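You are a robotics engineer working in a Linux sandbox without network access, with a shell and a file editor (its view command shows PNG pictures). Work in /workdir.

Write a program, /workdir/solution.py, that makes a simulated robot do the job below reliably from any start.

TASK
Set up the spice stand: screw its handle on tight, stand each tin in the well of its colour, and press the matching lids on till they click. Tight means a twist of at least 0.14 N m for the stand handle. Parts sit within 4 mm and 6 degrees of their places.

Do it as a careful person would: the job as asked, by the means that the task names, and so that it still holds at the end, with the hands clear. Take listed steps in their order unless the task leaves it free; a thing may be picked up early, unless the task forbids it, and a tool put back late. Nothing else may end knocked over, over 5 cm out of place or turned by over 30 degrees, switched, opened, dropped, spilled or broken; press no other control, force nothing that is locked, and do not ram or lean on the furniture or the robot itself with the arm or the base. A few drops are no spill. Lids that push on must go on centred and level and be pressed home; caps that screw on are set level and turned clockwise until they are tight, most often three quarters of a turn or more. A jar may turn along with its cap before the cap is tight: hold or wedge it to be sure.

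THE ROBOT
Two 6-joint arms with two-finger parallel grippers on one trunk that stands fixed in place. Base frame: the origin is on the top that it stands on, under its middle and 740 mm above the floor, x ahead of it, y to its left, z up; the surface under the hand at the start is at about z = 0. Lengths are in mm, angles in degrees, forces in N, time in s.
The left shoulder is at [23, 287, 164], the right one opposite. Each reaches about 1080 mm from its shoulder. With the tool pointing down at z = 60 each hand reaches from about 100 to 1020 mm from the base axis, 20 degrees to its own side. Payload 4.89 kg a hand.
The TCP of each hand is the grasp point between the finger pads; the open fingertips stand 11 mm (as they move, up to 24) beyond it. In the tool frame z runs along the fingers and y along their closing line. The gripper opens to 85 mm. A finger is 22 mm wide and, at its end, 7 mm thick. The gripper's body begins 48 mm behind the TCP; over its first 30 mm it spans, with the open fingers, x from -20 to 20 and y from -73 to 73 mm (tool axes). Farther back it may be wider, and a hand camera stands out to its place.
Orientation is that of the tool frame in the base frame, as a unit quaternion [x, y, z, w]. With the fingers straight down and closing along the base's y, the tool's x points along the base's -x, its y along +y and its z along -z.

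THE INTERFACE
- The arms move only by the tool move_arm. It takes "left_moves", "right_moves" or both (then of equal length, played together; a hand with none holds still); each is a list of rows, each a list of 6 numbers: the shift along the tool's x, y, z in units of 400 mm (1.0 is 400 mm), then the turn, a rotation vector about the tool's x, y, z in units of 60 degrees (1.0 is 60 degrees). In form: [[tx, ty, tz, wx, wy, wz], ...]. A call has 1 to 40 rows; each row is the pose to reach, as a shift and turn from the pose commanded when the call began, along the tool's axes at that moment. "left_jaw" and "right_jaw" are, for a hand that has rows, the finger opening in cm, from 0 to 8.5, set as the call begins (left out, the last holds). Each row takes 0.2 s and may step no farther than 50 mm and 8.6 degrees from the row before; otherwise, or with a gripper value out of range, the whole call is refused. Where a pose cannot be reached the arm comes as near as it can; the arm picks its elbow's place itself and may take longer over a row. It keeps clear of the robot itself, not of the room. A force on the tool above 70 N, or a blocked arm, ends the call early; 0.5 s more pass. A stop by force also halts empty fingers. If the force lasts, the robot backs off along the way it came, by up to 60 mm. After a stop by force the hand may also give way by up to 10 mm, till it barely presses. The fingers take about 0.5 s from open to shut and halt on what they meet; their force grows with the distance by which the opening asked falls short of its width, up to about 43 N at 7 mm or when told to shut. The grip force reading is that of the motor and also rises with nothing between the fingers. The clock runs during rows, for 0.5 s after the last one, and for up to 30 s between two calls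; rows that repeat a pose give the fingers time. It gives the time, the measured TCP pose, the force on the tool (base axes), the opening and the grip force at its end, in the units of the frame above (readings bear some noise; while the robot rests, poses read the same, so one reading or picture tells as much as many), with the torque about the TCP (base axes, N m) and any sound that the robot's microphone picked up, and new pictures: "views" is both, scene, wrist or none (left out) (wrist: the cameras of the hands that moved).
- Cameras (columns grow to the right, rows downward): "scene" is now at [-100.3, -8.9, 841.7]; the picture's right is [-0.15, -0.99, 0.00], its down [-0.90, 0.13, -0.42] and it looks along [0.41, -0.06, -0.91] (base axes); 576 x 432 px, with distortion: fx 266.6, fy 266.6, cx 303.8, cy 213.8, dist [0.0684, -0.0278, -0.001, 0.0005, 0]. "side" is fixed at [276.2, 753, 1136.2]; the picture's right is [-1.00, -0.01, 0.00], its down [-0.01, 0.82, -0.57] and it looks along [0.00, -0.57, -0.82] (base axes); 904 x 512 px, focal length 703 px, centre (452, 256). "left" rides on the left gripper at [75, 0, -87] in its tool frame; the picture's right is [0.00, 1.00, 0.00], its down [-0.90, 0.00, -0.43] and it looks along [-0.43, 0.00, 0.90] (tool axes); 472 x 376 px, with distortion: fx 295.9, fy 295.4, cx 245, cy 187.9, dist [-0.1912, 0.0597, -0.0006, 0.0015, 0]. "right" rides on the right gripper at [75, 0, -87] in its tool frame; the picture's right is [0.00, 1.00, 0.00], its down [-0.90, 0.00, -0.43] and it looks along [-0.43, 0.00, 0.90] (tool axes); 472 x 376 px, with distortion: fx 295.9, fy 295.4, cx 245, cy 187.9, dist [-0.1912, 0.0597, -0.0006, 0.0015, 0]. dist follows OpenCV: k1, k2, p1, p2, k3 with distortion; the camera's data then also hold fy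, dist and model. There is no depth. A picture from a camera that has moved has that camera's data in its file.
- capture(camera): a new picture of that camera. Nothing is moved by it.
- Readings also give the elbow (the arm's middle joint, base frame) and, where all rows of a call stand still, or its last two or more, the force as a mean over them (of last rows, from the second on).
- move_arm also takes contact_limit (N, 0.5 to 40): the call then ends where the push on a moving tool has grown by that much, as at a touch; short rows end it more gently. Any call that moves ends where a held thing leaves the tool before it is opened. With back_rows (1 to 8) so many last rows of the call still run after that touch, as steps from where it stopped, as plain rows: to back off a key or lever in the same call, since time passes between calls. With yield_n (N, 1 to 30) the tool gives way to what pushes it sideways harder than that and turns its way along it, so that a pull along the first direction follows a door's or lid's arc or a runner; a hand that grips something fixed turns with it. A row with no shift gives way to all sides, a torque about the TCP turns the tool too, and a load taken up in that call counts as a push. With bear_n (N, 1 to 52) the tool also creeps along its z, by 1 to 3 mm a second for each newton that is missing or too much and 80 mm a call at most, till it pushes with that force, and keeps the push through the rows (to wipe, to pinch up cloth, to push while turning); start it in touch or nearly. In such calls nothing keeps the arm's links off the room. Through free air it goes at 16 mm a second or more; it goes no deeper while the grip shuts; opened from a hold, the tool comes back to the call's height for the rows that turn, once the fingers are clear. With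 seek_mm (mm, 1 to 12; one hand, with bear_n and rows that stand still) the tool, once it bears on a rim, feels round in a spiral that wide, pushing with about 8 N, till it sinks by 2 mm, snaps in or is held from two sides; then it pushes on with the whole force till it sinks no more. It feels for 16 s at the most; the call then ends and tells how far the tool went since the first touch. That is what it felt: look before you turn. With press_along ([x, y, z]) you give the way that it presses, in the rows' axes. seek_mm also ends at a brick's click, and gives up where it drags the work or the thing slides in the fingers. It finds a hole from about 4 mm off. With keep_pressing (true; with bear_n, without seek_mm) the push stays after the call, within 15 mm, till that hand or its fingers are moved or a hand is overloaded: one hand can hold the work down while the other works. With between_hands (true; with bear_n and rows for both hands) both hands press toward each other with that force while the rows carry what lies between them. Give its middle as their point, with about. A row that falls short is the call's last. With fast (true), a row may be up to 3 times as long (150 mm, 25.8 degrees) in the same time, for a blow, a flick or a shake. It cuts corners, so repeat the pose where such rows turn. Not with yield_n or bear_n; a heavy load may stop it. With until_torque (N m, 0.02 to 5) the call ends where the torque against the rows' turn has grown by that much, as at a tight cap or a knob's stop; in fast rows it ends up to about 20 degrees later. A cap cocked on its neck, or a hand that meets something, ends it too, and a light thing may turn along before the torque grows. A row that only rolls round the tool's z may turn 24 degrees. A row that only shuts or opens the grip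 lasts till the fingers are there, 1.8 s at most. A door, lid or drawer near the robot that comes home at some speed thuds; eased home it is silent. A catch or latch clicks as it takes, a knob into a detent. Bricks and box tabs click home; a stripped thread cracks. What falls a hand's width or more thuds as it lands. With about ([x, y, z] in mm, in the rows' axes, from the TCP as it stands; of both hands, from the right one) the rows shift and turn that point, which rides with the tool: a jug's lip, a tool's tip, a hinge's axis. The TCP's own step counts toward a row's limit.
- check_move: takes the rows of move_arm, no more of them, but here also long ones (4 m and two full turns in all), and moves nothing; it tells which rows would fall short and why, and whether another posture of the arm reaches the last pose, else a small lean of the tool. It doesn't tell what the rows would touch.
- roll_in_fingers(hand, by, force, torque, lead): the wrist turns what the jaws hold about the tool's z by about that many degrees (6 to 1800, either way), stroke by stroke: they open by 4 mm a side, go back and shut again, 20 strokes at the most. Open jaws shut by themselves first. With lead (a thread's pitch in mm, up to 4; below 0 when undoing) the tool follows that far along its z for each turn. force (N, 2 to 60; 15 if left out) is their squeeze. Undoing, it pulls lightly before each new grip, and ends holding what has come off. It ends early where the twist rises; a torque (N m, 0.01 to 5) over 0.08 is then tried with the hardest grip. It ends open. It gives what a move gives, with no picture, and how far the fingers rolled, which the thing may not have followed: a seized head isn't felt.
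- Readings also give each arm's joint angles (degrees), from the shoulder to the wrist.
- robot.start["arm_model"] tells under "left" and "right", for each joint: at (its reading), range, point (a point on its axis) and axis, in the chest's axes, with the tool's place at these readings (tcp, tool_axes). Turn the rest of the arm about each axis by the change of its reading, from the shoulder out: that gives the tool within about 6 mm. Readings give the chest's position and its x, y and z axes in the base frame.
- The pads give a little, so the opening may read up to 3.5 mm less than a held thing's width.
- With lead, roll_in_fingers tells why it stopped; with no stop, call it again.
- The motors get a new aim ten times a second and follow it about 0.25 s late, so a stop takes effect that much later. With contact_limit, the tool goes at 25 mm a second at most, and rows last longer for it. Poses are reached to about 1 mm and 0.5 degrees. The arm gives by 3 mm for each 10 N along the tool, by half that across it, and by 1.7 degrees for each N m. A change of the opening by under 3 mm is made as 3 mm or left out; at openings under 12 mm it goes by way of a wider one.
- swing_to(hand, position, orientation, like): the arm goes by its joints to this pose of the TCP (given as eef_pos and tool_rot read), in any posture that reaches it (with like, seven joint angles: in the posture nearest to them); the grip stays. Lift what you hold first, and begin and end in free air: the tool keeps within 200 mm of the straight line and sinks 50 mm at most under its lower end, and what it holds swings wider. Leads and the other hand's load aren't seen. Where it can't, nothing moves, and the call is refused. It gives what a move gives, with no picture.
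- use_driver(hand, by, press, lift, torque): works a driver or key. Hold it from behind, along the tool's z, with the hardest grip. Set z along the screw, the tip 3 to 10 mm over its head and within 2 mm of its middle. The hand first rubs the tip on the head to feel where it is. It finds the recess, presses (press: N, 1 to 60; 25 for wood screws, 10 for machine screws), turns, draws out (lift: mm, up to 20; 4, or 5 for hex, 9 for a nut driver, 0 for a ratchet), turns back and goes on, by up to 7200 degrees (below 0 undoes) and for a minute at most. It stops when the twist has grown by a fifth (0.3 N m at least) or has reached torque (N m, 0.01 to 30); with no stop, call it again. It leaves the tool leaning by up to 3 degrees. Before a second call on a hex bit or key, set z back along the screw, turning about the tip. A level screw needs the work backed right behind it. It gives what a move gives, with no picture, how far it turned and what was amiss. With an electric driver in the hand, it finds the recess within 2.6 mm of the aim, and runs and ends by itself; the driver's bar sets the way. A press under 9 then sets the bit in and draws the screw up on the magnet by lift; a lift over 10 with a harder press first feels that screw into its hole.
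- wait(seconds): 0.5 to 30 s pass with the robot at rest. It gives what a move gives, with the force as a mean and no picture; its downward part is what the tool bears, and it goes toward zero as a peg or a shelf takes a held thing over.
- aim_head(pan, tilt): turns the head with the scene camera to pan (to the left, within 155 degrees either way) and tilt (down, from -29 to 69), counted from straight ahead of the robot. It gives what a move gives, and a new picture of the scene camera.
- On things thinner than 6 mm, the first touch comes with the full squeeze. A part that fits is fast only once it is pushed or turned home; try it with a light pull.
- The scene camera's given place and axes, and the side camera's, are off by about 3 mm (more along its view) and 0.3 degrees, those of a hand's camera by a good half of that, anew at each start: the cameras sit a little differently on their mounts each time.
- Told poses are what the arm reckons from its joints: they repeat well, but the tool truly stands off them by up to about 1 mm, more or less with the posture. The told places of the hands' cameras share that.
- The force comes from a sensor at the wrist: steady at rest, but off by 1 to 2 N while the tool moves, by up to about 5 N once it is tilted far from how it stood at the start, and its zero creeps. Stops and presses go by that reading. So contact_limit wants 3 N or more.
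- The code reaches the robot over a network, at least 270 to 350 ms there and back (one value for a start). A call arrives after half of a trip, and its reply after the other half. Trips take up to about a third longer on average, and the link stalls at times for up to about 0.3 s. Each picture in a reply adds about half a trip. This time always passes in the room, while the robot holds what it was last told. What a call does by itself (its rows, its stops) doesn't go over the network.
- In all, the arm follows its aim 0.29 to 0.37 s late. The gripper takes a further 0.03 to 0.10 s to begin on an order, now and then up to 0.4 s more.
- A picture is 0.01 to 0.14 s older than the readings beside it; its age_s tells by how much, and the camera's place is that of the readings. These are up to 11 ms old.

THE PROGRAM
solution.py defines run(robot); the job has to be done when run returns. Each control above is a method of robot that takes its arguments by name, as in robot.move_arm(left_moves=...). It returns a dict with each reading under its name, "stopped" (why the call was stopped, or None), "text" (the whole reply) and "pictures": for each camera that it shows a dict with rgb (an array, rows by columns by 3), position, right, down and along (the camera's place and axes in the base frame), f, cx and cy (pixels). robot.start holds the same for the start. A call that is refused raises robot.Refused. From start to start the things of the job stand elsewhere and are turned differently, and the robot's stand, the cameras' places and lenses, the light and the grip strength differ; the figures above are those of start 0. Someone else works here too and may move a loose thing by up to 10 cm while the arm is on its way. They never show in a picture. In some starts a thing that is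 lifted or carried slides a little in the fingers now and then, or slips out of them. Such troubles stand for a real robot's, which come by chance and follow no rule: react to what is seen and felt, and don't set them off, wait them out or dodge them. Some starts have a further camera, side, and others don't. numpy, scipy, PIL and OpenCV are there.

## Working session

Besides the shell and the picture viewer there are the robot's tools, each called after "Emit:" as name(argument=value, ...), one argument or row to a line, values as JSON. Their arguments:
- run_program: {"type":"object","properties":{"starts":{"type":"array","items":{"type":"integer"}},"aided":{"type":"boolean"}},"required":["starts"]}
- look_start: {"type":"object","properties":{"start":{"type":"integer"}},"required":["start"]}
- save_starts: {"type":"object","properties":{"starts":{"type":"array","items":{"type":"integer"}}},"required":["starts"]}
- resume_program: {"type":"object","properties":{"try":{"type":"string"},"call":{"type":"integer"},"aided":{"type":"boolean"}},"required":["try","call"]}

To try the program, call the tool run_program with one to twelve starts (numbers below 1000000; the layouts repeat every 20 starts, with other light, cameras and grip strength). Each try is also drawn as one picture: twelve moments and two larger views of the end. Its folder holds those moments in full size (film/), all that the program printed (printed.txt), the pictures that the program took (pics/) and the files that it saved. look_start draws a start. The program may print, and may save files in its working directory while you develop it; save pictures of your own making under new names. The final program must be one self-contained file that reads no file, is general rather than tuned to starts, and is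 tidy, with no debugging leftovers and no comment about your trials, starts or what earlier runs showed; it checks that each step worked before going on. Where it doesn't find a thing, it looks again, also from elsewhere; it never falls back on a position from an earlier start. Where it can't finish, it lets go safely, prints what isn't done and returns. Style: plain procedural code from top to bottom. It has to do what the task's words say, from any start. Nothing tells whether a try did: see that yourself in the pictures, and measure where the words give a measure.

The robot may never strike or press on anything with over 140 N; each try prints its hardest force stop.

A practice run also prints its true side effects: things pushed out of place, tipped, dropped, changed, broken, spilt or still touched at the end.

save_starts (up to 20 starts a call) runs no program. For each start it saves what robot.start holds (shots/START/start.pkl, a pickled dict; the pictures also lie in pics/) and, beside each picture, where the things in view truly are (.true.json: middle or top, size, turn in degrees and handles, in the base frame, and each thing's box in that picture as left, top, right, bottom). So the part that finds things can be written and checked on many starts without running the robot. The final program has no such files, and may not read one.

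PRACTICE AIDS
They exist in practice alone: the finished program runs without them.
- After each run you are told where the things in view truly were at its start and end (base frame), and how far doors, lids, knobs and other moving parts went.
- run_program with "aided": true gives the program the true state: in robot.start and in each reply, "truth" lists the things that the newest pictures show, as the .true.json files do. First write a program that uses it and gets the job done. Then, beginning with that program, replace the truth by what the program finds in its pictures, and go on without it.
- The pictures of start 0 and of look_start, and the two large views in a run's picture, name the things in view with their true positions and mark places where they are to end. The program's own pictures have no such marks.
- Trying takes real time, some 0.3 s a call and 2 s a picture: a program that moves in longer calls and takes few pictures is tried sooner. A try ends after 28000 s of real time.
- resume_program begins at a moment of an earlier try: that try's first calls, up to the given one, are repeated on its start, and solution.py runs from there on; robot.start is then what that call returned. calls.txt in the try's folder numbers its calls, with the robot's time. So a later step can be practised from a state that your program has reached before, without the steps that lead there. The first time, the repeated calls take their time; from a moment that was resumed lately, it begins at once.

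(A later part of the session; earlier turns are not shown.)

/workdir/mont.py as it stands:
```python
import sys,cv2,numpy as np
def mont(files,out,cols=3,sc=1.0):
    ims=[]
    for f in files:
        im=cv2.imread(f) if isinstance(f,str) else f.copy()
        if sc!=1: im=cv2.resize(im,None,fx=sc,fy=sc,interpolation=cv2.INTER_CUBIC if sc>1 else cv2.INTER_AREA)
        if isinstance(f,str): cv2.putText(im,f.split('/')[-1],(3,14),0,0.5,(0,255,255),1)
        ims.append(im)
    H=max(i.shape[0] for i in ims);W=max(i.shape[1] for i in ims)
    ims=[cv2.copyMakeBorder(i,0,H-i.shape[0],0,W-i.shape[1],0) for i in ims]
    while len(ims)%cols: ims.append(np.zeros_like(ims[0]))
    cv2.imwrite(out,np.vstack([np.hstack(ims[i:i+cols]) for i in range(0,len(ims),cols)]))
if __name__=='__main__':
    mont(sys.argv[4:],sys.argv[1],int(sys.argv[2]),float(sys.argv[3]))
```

View /workdir/v/a.png

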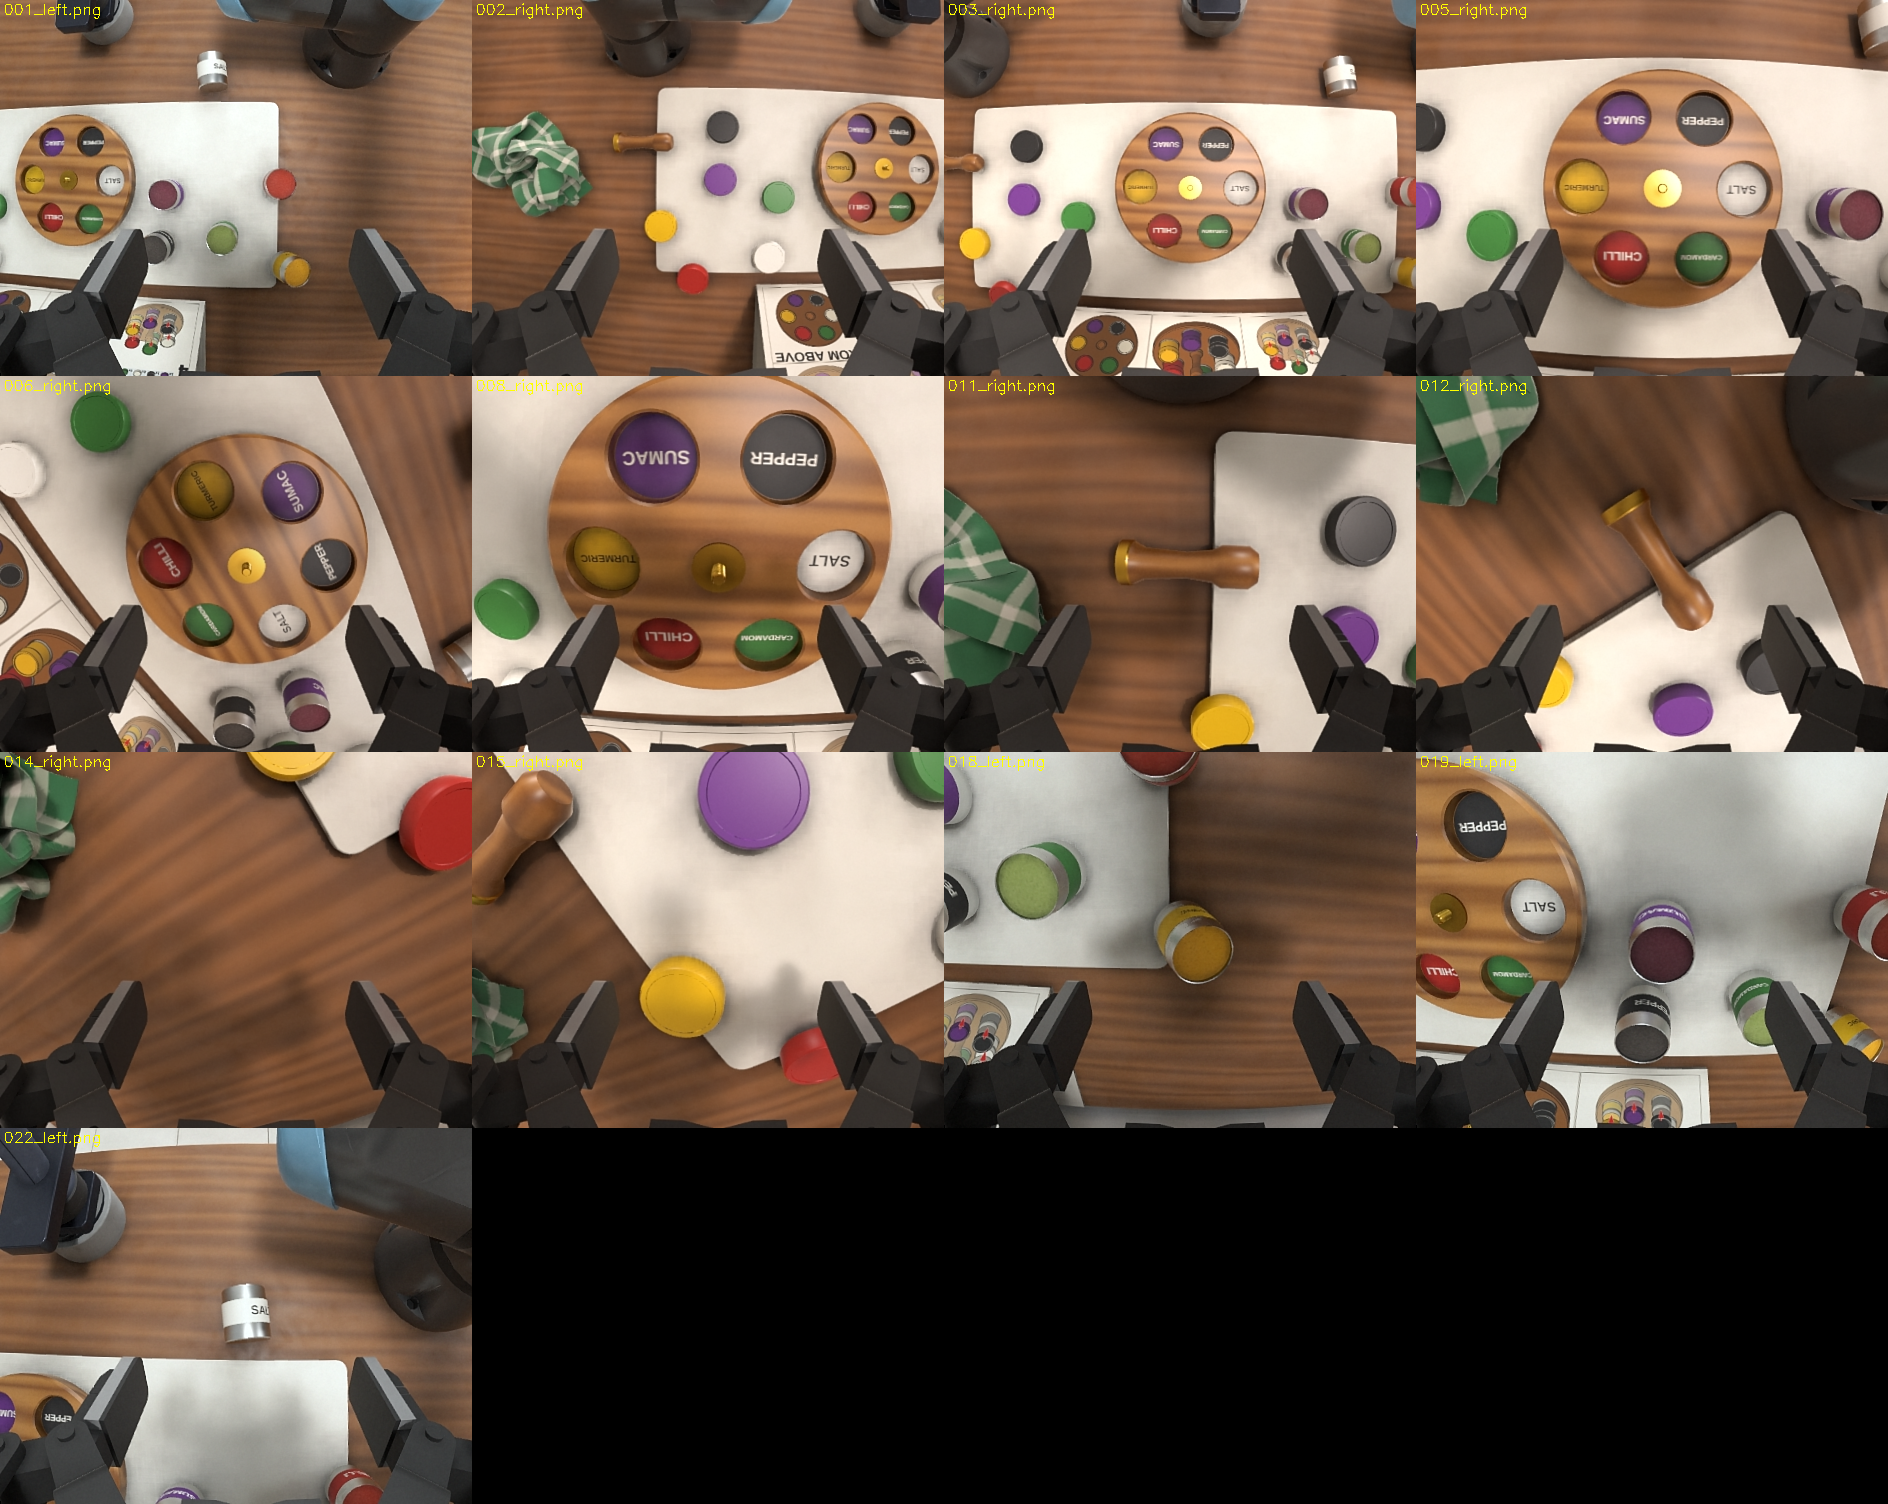

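```bash
cd /workdir; python3 mont.py v/a.png 3 0.7 shots/{1,3,9,10,13,19}/pics/000_side.png
```

```text
(no output)
```

View /workdir/v/a.png

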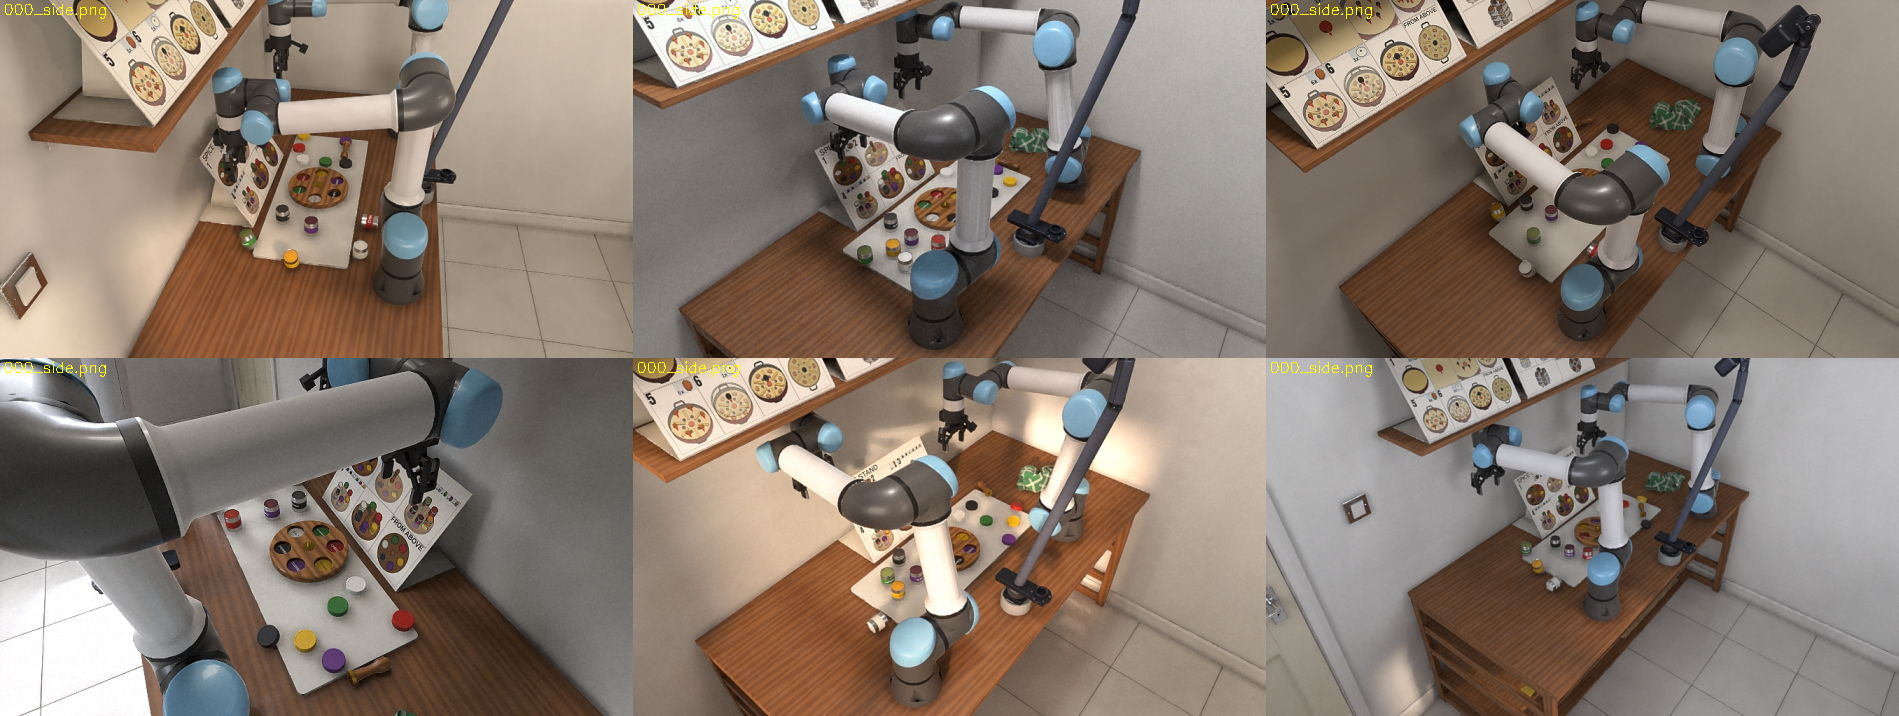

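```bash
cd /workdir; cat > /tmp/t.py <<'EOF'
import pickle,numpy as np
def ray(s,u,v):
    c=pickle.load(open(f'shots/{s}/start.pkl','rb'))['pictures']['side']
    d=c['along']+c['right']*(u/0.7-c['cx'])/c['f']+c['down']*(v/0.7-c['cy'])/c['f']
    return c['position'],d/np.linalg.norm(d)
def tri(*rs):
    A=sum(np.eye(3)-np.outer(d,d) for p,d in rs);b=sum((np.eye(3)-np.outer(d,d))@p for p,d in rs)
    x=np.linalg.solve(A,b);return x.round(),[np.linalg.norm(np.cross(x-p,d)).round() for p,d in rs]
def onz(r,z): p,d=r; return (p+d*(z-p[2])/d[2]).round()
print('shelf front',tri(ray(1,158,145),ray(19,1404-1266,455-358)))
print('shelf back',tri(ray(1,29,133),ray(19,1378-1266,433-358)))
print('table corners',onz(ray(19,1408-1266,593-358),0),onz(ray(19,1553-1266,698-358),0),onz(ray(19,1749-1266,492-358),0),onz(ray(9,1626-1266,59),0),onz(ray(13,995-633,431-358),0),onz(ray(13,1149-633,492-358),0))
print('post bracket tip',tri(ray(3,1007-633,215),ray(13,996-633,575-358)),tri(ray(3,1064-633,234),ray(13,1051-633,597-358)))
print('post top',tri(ray(3,1128-633,25),ray(13,1116-633,412-358)),tri(ray(3,1040-633,215),ray(13,1022-633,580-358)))
EOF
python3 /tmp/t.py
```

```text
shelf front (array([451., 877., 746.]), [np.float64(9.0), np.float64(9.0)])
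shelf back (array([729., 792., 689.]), [np.float64(3.0), np.float64(3.0)])
table corners [735. 851.   0.] [-48. 857.   0.] [ -47. -720.    0.] [ 726. -725.    0.] [ 669. -840.    0.] [-106. -849.    0.]
post bracket tip (array([ 73.,  23., 114.]), [np.float64(5.0), np.float64(5.0)]) (array([-98., -34.,  82.]), [np.float64(5.0), np.float64(5.0)])
post top (array([-155.,  -28.,  742.]), [np.float64(4.0), np.float64(4.0)]) (array([-43.,  58., 198.]), [np.float64(1.0), np.float64(1.0)])
```

```bash
cd /workdir; cat > dev.py <<'EOF'
import json,cv2,numpy as np
def load(f):
    f=f[:-4] if f.endswith('.png') else f
    c=json.load(open(f+'.json'))
    c={k:(np.array(v,float) if isinstance(v,list) else v) for k,v in c.items()}
    c['rgb']=cv2.imread(f+'.png')[:,:,::-1].copy()
    return c
def proj(c,P):
    P=np.asarray(P,float); d=P-c['position']
    z=d@c['along']; x=d@c['right']/z; y=d@c['down']/z
    k1,k2,p1,p2,_=c.get('dist',np.zeros(5)); r=x*x+y*y; g=1+k1*r+k2*r*r
    return np.stack([c['cx']+c['f']*(x*g+2*p1*x*y+p2*(r+2*x*x)),c['cy']+c.get('fy',c['f'])*(y*g+p1*(r+2*y*y)+2*p2*x*y)],-1)
def plane(c,o,u,v,w,h,res):
    a=(np.arange(int(w/res))*res-w/2); b=(np.arange(int(h/res))*res-h/2)
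    P=np.array(o,float)+a[None,:,None]*np.array(u,float)+b[:,None,None]*np.array(v,float)
    m=proj(c,P).astype(np.float32)
    return cv2.remap(c['rgb'],m[...,0],m[...,1],cv2.INTER_CUBIC)[:,:,::-1].copy()
def grid(im,res,step=10):
    h,w=im.shape[:2]
    for k in range(-30,31):
        x=int(w/2+k*step/res);y=int(h/2+k*step/res)
        cv2.line(im,(x,0),(x,12 if k%5 else 24),(255,255,0),1);cv2.line(im,(0,y),(12 if k%5 else 24,y),(255,255,0),1)
        for j in range(-30,31):
            cv2.circle(im,(x,int(h/2+j*step/res)),1,(255,255,0),-1)
    return im
EOF
cat > /tmp/t.py <<'EOF'
import sys; sys.path.insert(0,'/workdir')
from dev import *; from mont import mont
from scipy.optimize import least_squares
from scipy.ndimage import map_coordinates
V=[load(f'runs/003_start0/pics/{n}_right') for n in('005','006','008')]
ims=[grid(plane(c,[290,-36,30],[0,1,0],[1,0,0],240,240,0.4),0.4) for c in V]
c=load('runs/003_start0/pics/011_right')
ims.append(grid(plane(c,[249,-416,21],[0,np.cos(.12),np.sin(.12)],[1,0,0],120,120,0.2),0.2))
c=load('runs/003_start0/pics/022_left')
ims.append(grid(plane(c,[119,196,23],[0,1,0],[1,0,0],120,120,0.2),0.2))
c=load('runs/003_start0/pics/015_right')
ims.append(grid(plane(c,[382,-390,24],[0,1,0],[1,0,0],120,120,0.2),0.2))
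mont(ims,'v/a.png',3)
EOF
python3 /tmp/t.py
```

```text
(no output)
```

View /workdir/v/a.png

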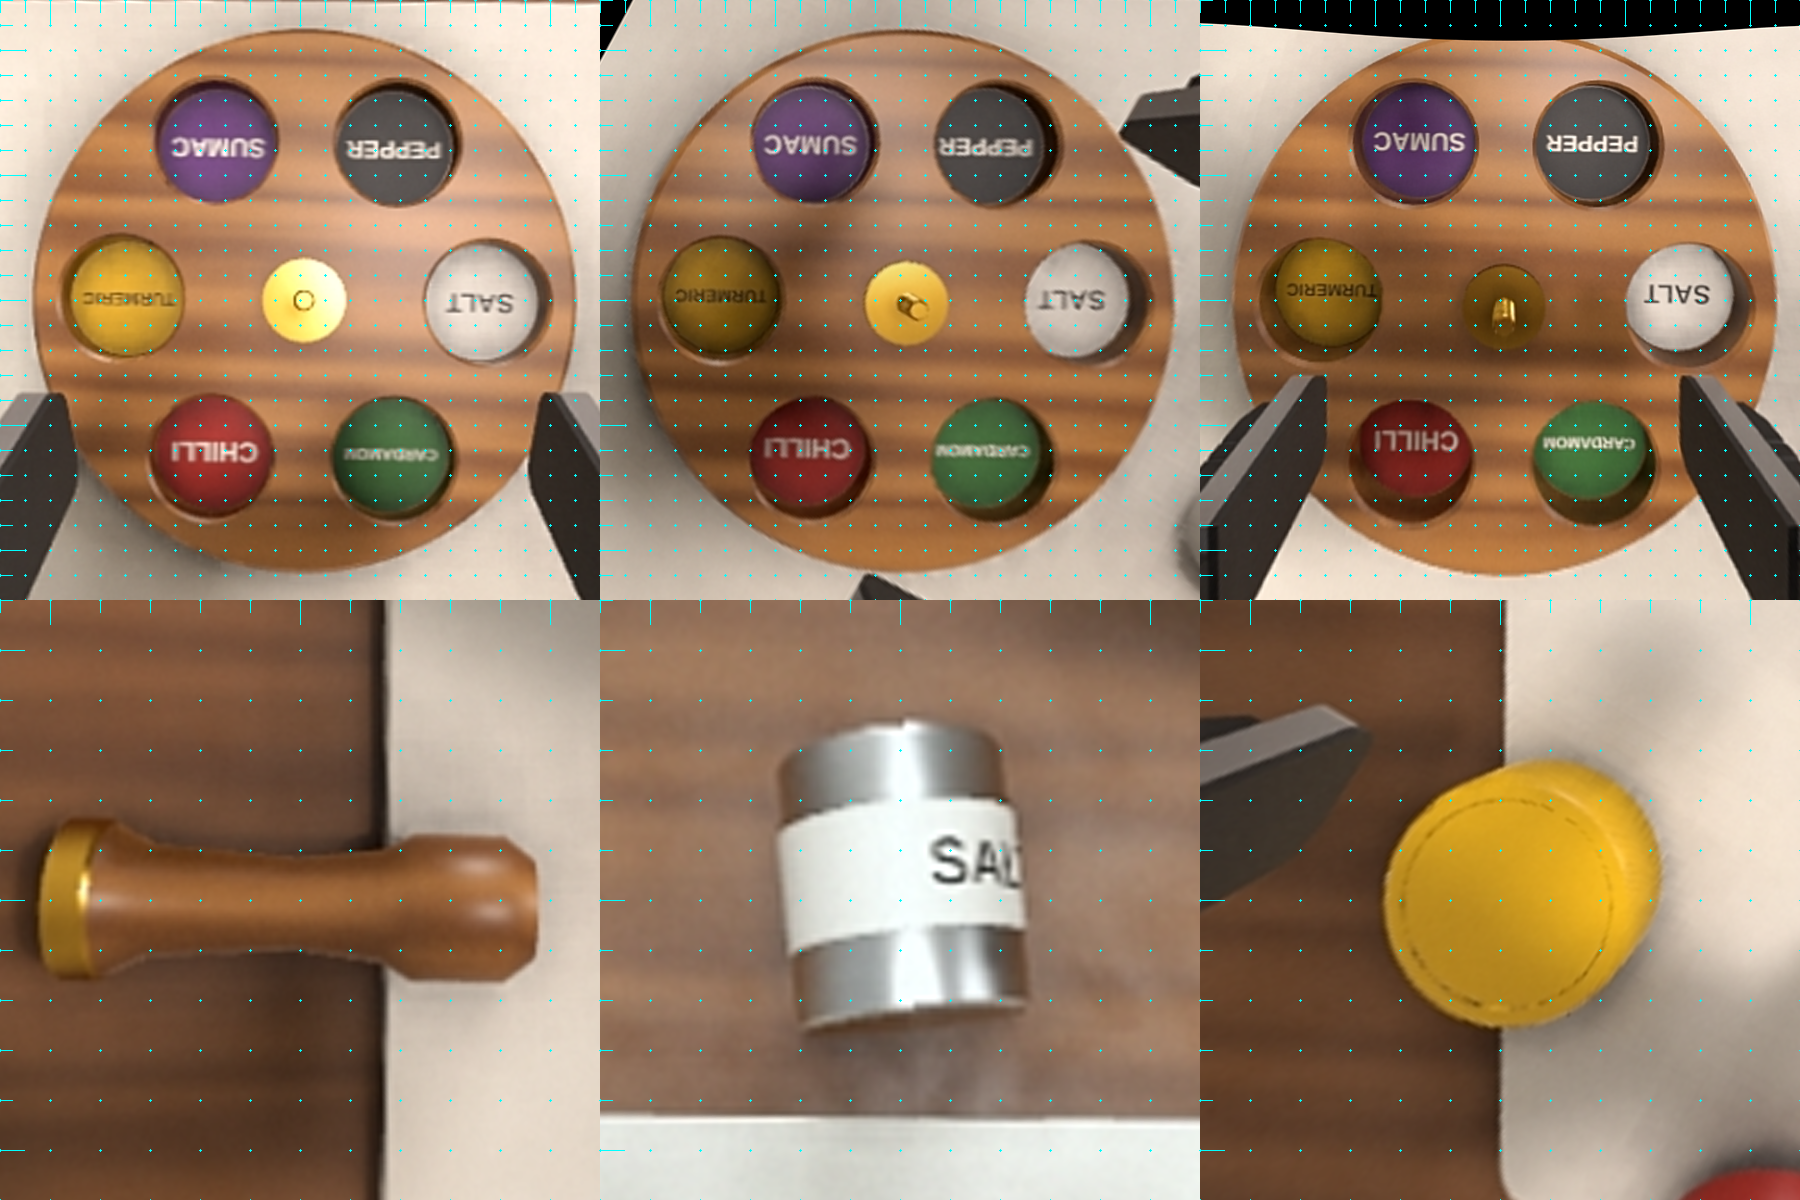

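```bash
cd /workdir; cat > solution.py <<'EOF'
import numpy as np, time
from scipy.spatial.transform import Rotation as Rot
DOWN=np.diag([-1.,1,-1])
def Rz(a): return Rot.from_euler('z',a,degrees=True).as_matrix()
def Ry(a): return Rot.from_euler('y',a,degrees=True).as_matrix()
def Rx(a): return Rot.from_euler('x',a,degrees=True).as_matrix()
def run(robot):
    S={'r':robot.start}
    def pose(h): return np.array(S['r'][h+'_eef_pos']),Rot.from_quat(S['r'][h+'_tool_rot']).as_matrix()
    def go(h,p,R,**kw):
        p0,R0=pose(h); p=np.array(p,float)
        d=R0.T@(p-p0); w=Rot.from_matrix(R0.T@R).as_rotvec(degrees=True)
        n=int(max(1,np.ceil(np.linalg.norm(d)/45),np.ceil(np.linalg.norm(w)/8)))
        rows=[list(d*(i/n)/400)+list(w*(i/n)/60) for i in range(1,n+1)]
        rows.append(rows[-1])
        t=time.time()
        r=S['r']=robot.move_arm(**{h+'_moves':rows},**kw)
        Rm=pose(h)[1]
        print(h,p,'err',np.round(r[h+'_eef_pos']-p,2),np.round(Rot.from_matrix(Rm@R.T).as_rotvec(degrees=True),2),r['stopped'],r[h+'_joint angles'],r['t'],r[h+'_gripper_width'],round(time.time()-t,2))
        return r
    def cap(h):
        t=time.time(); r=robot.capture(camera=h); print('cap',time.time()-t,list(r)); return r
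    # left hand horizontal, pointing to -y, seen from above by the right camera
    go('right',[330,-200,400],DOWN)
    Rl=Rx(-90)@DOWN
    go('left',[400,100,300],DOWN)
    go('left',[400,-20,180],Rx(-75)@DOWN)
    p,R=pose('left')
    Rr=Rz(90)@Ry(25.6)@DOWN
    go('right',np.array([400,-30,480])-Rz(-90)@Ry(25.6)@DOWN@[75,0,-87],Rz(-90)@Ry(25.6)@DOWN if 0 else Rz(-90)@Ry(25.6)@DOWN,views='wrist') if 0 else None
    Rr=Rz(-90)@Ry(15)@DOWN
    go('right',np.array([400,-30,480])-Rr@[75,0,-87],Rr,views='wrist')
    print('POSE',pose('left'))
    go('left',p,R@Rz(90)); cap('right'); cap('left'); print('POSE',pose('left'))
    for j in (6.2,4.6,2.4,0):
        go('left',p,R@Rz(90),left_jaw=j); robot.wait(seconds=0.5); cap('right'); cap('left')
EOF
```

```text
(no output)
```

Emit:
run_program(
  starts=[0],
)

```text
start 0: the program ran to its end; ended at 30 s after 23 calls; force stops 0; side effects: none; picture: runs/004_start0/film.png
truly, at the start (base frame, mm): spice stand middle [290.0, -36.0, 30.0], turned -91.0 degrees; yellow spice tin middle [426.0, 317.0, 32.0], turned -115.0 degrees; red spice tin middle [296.0, 299.0, 36.0], turned -108.0 degrees; green spice tin middle [376.0, 215.0, 36.0], turned -50.0 degrees; white spice tin middle [119.0, 196.0, 23.0], turned 96.0 degrees; black spice tin middle [393.0, 115.0, 36.0], turned -119.0 degrees; purple spice tin middle [313.0, 131.0, 36.0], turned -91.0 degrees; yellow tin lid middle [382.0, -390.0, 17.0], turned -73.0 degrees; red tin lid middle [468.0, -341.0, 14.0], turned 44.0 degrees; green tin lid middle [337.0, -205.0, 17.0], turned 13.0 degrees; white tin lid middle [431.0, -219.0, 17.0], turned 98.0 degrees; black tin lid middle [226.0, -292.0, 17.0], turned 31.0 degrees; purple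 tin lid middle [309.0, -296.0, 17.0], turned 89.0 degrees; stand handle middle [249.0, -416.0, 21.0], turned -156.0 degrees; spice stand leaflet middle [581.0, -29.0, 133.0], turned -91.0 degrees; white prep board middle [311.0, -49.0, 5.0], turned -91.0 degrees
truly, at the end (base frame, mm): spice stand middle [290.0, -36.0, 30.0], turned -91.0 degrees; yellow spice tin middle [426.0, 317.0, 32.0], turned -115.0 degrees; red spice tin middle [296.0, 299.0, 36.0], turned -108.0 degrees; green spice tin middle [376.0, 215.0, 36.0], turned -50.0 degrees; white spice tin middle [119.0, 196.0, 23.0], turned 96.0 degrees; black spice tin middle [393.0, 115.0, 36.0], turned -119.0 degrees; purple spice tin middle [313.0, 131.0, 36.0], turned -91.0 degrees; yellow tin lid middle [382.0, -390.0, 17.0], turned -73.0 degrees; red tin lid middle [468.0, -341.0, 14.0], turned 44.0 degrees; green tin lid middle [337.0, -205.0, 17.0], turned 13.0 degrees; white tin lid middle [431.0, -219.0, 17.0], turned 98.0 degrees; black tin lid middle [226.0, -292.0, 17.0], turned 31.0 degrees; purple tin lid middle [309.0, -296.0, 17.0], turned 89.0 degrees; stand handle middle [249.0, -416.0, 21.0], turned -156.0 degrees; white prep board middle [311.0, -49.0, 5.0], turned -91.0 degrees; spice stand leaflet middle [581.0, -29.0, 133.0], turned -91.0 degrees
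right [ 330. -200.  400.] err [-0.1 -0.6  0. ] [ 0.   -0.23  0.  ] None [16.5, -22.4, 0.0, 99.9, 77.6, 90.0, 16.4] 2.1 85.2 1.38
left [400. 100. 300.] err [-0.2  0.5  0.1] [-0.11 -0.11  0.11] None [26.5, -5.9, 0.0, 102.4, 96.8, 90.0, 26.7] 4.1 85.2 1.18
left [400. -20. 180.] err [ 0.  -0.2 -0.6] [ 0.37 -0.16 -0.02] None [11.6, 23.0, 0.0, 138.0, 197.4, 19.2, 37.8] 7.3 85.2 1.78
right [400.         -79.92718005 376.55302473] err [-0.1   0.13 -0.15] [0.03 0.08 0.01] None [21.5, -9.9, 0.0, 97.3, 92.9, 76.1, 112.1] 10.9 85.2 3.65
POSE (array([400. , -20. , 179.5]), array([[-1.        ,  0.        ,  0.        ],
       [ 0.        ,  0.26345112, -0.96467275],
       [-0.        , -0.96467275, -0.26345112]]))
left [400.  -20.2 179.4] err [-0.1  0.1 -0.1] [-0.14 -0.   -0.06] None [11.6, 23.2, 0.0, 138.0, 197.4, 19.0, -52.4] 14.6 85.2 2.09
cap 1.3863751888275146 ['stopped', 'text', 'taken', 'pictures']
cap 0.8076777458190918 ['stopped', 'text', 'taken', 'pictures']
POSE (array([399.9, -20.1, 179.3]), array([[ 3.10504072e-03,  9.99995003e-01, -5.93625422e-04],
       [ 2.62580312e-01, -1.38812409e-03, -9.64909142e-01],
       [-9.64905145e-01,  2.84020783e-03, -2.62583310e-01]]))
left [400.  -20.2 179.4] err [-0.1  0.1 -0.1] [-0.14  0.13 -0.16] None [11.6, 23.2, 0.0, 138.0, 197.4, 19.0, -52.3] 16.9 62.4 1.09
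cap 0.9786646366119385 ['stopped', 'text', 'taken', 'pictures']
cap 1.0465977191925049 ['stopped', 'text', 'taken', 'pictures']
left [400.  -20.2 179.4] err [-0.1  0.1 -0.2] [-0.14  0.13 -0.16] None [11.6, 23.2, 0.0, 138.0, 197.4, 19.0, -52.3] 20.5 46.3 0.86
cap 0.7630765438079834 ['stopped', 'text', 'taken', 'pictures']
cap 0.7169299125671387 ['stopped', 'text', 'taken', 'pictures']
left [400.  -20.2 179.4] err [ 0.1 -0.8  0.2] [0.33 0.05 0.41] None [11.8, 23.0, 0.0, 137.9, 198.1, 19.8, -51.2] 24.1 24.5 1.5
cap 1.0829920768737793 ['stopped', 'text', 'taken', 'pictures']
cap 1.1082608699798584 ['stopped', 'text', 'taken', 'pictures']
left [400.  -20.2 179.4] err [0.5 0.3 0.4] [ 0.21 -0.   -0.06] None [11.6, 22.6, 0.0, 137.9, 196.1, 19.3, -53.0] 27.7 0.0 1.05
cap 1.0301101207733154 ['stopped', 'text', 'taken', 'pictures']
cap 0.8731739521026611 ['stopped', 'text', 'taken', 'pictures']
```

```bash
cd /workdir; d=$(ls -d runs/* | tail -1); cut -c1-300 $d/printed.txt; ls $d/pics/*.png; python3 mont.py v/a.png 4 1 $(ls $d/pics/*.png | grep -v 000_)
```

```text
right [ 330. -200.  400.] err [-0.1 -0.6  0. ] [ 0.   -0.23  0.  ] None [16.5, -22.4, 0.0, 99.9, 77.6, 90.0, 16.4] 2.1 85.2 1.38
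left [400. 100. 300.] err [-0.2  0.5  0.1] [-0.11 -0.11  0.11] None [26.5, -5.9, 0.0, 102.4, 96.8, 90.0, 26.7] 4.1 85.2 1.18
left [400. -20. 180.] err [ 0.  -0.2 -0.6] [ 0.37 -0.16 -0.02] None [11.6, 23.0, 0.0, 138.0, 197.4, 19.2, 37.8] 7.3 85.2 1.78
right [400.         -79.92718005 376.55302473] err [-0.1   0.13 -0.15] [0.03 0.08 0.01] None [21.5, -9.9, 0.0, 97.3, 92.9, 76.1, 112.1] 10.9 85.2 3.65
POSE (array([400. , -20. , 179.5]), array([[-1.        ,  0.        ,  0.        ],
       [ 0.        ,  0.26345112, -0.96467275],
       [-0.        , -0.96467275, -0.26345112]]))
left [400.  -20.2 179.4] err [-0.1  0.1 -0.1] [-0.14 -0.   -0.06] None [11.6, 23.2, 0.0, 138.0, 197.4, 19.0, -52.4] 14.6 85.2 2.09
cap 1.3863751888275146 ['stopped', 'text', 'taken', 'pictures']
cap 0.8076777458190918 ['stopped', 'text', 'taken', 'pictures']
POSE (array([399.9, -20.1, 179.3]), array([[ 3.10504072e-03,  9.99995003e-01, -5.93625422e-04],
       [ 2.62580312e-01, -1.38812409e-03, -9.64909142e-01],
       [-9.64905145e-01,  2.84020783e-03, -2.62583310e-01]]))
left [400.  -20.2 179.4] err [-0.1  0.1 -0.1] [-0.14  0.13 -0.16] None [11.6, 23.2, 0.0, 138.0, 197.4, 19.0, -52.3] 16.9 62.4 1.09
cap 0.9786646366119385 ['stopped', 'text', 'taken', 'pictures']
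cap 1.0465977191925049 ['stopped', 'text', 'taken', 'pictures']
left [400.  -20.2 179.4] err [-0.1  0.1 -0.2] [-0.14  0.13 -0.16] None [11.6, 23.2, 0.0, 138.0, 197.4, 19.0, -52.3] 20.5 46.3 0.86
cap 0.7630765438079834 ['stopped', 'text', 'taken', 'pictures']
cap 0.7169299125671387 ['stopped', 'text', 'taken', 'pictures']
left [400.  -20.2 179.4] err [ 0.1 -0.8  0.2] [0.33 0.05 0.41] None [11.8, 23.0, 0.0, 137.9, 198.1, 19.8, -51.2] 24.1 24.5 1.5
cap 1.0829920768737793 ['stopped', 'text', 'taken', 'pictures']
cap 1.1082608699798584 ['stopped', 'text', 'taken', 'pictures']
left [400.  -20.2 179.4] err [0.5 0.3 0.4] [ 0.21 -0.   -0.06] None [11.6, 22.6, 0.0, 137.9, 196.1, 19.3, -53.0] 27.7 0.0 1.05
cap 1.0301101207733154 ['stopped', 'text', 'taken', 'pictures']
cap 0.8731739521026611 ['stopped', 'text', 'taken', 'pictures']
runs/004_start0/pics/000_left.png
runs/004_start0/pics/000_right.png
runs/004_start0/pics/000_scene.png
runs/004_start0/pics/000_side.png
runs/004_start0/pics/005_right.png
runs/004_start0/pics/008_right.png
runs/004_start0/pics/009_left.png
runs/004_start0/pics/012_right.png
runs/004_start0/pics/013_left.png
runs/004_start0/pics/017_right.png
runs/004_start0/pics/018_left.png
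runs/004_start0/pics/021_right.png
runs/004_start0/pics/023_left.png
runs/004_start0/pics/026_right.png
runs/004_start0/pics/027_left.png
```

View /workdir/v/a.png

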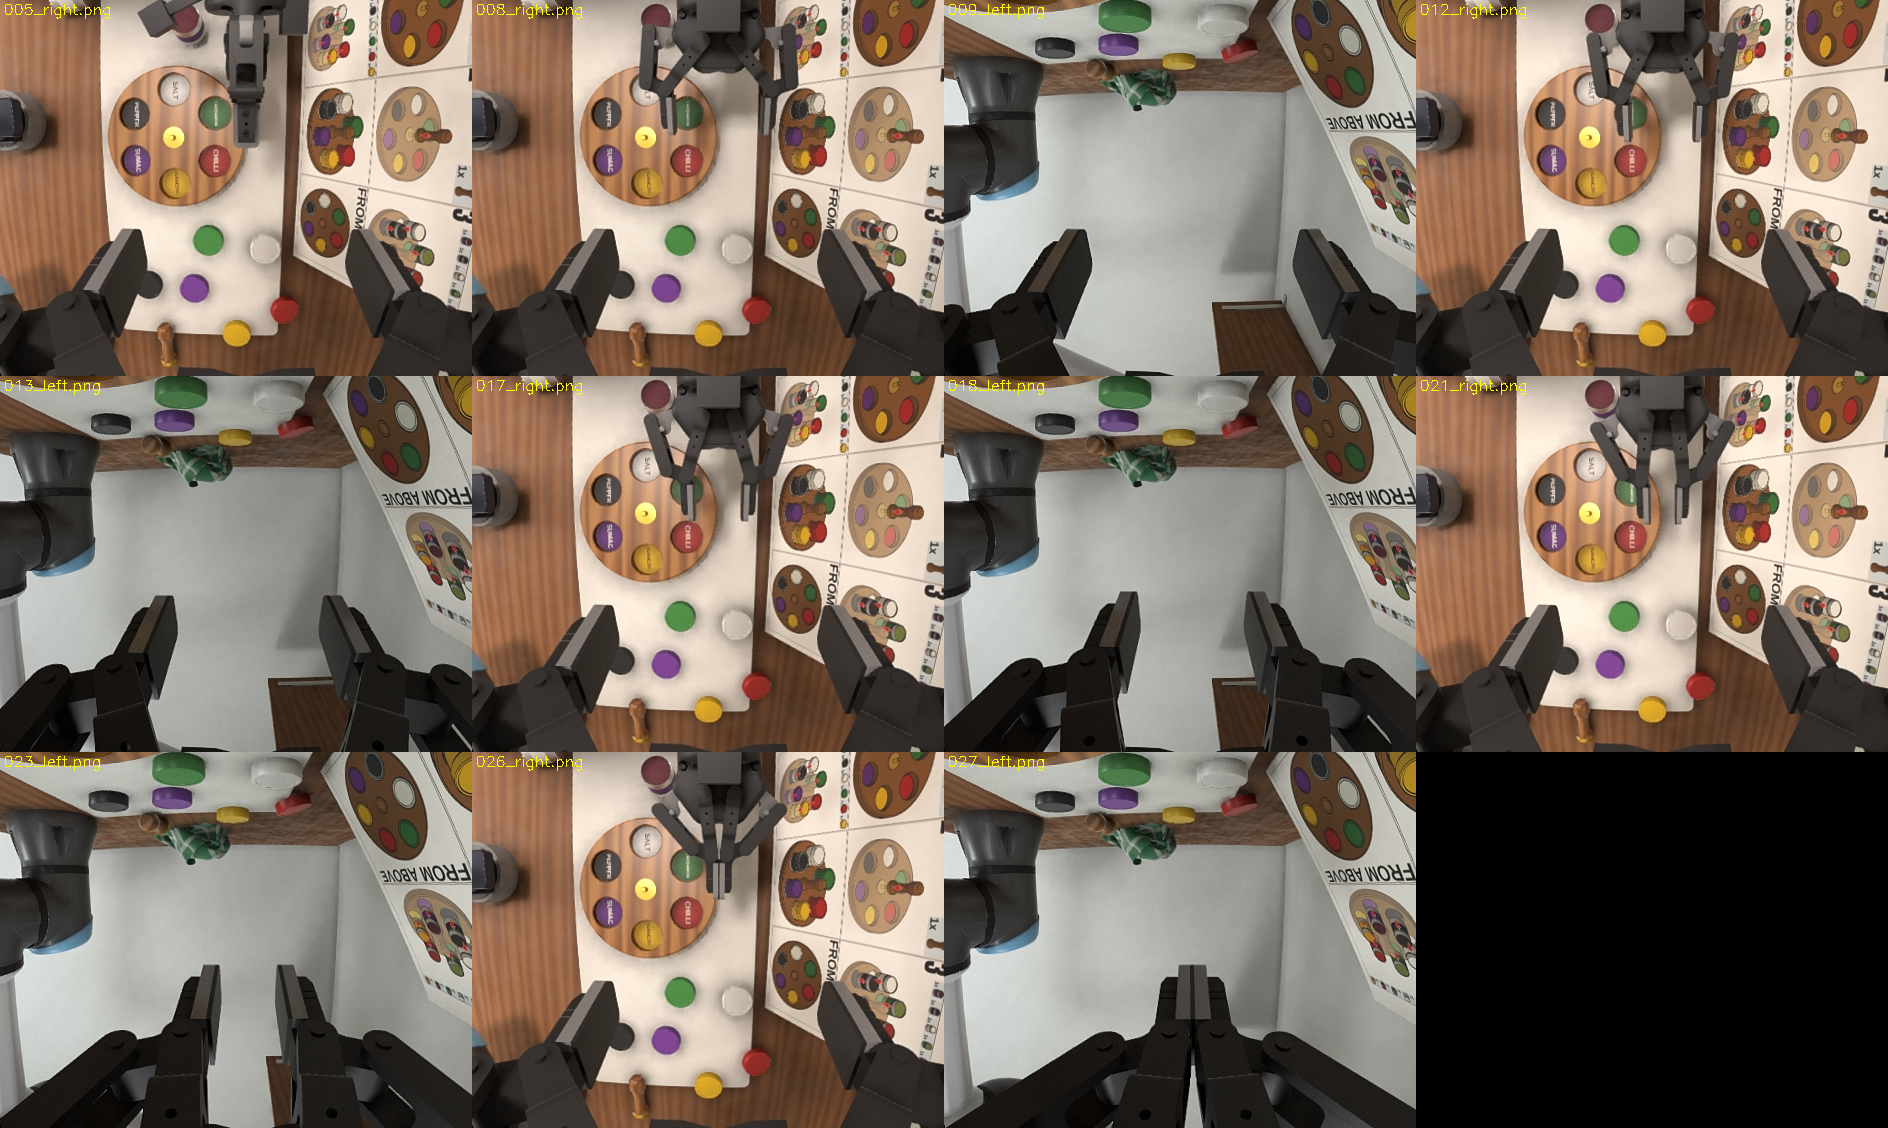

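```bash
cd /workdir; cat > /tmp/t.py <<'EOF'
import sys; sys.path.insert(0,'/workdir')
from dev import *; from mont import mont
R1=np.array([[-1,0,0],[0,0.26345,-0.96467],[0,-0.96467,-0.26345]]);R2=np.array([[0,1,0],[.2626,0,-.9649],[-.9649,0,-.2626]])
p=np.array([400,-20,179.4])
ims=[]
c=load('runs/004_start0/pics/005_right'); ims.append(grid(plane(c,p+R1@[20,0,-50],R1[:,0],R1[:,2],200,200,0.4),0.4))
for n in('008','012','021'):
    c=load(f'runs/004_start0/pics/{n}_right'); ims.append(grid(plane(c,p+R2@[8,0,-50],R2[:,1],R2[:,2],200,200,0.4),0.4))
ims=[cv2.convertScaleAbs(i,alpha=1.5) for i in ims]
mont(ims,'v/a.png',4)
EOF
python3 /tmp/t.py
```

```text
(no output)
```

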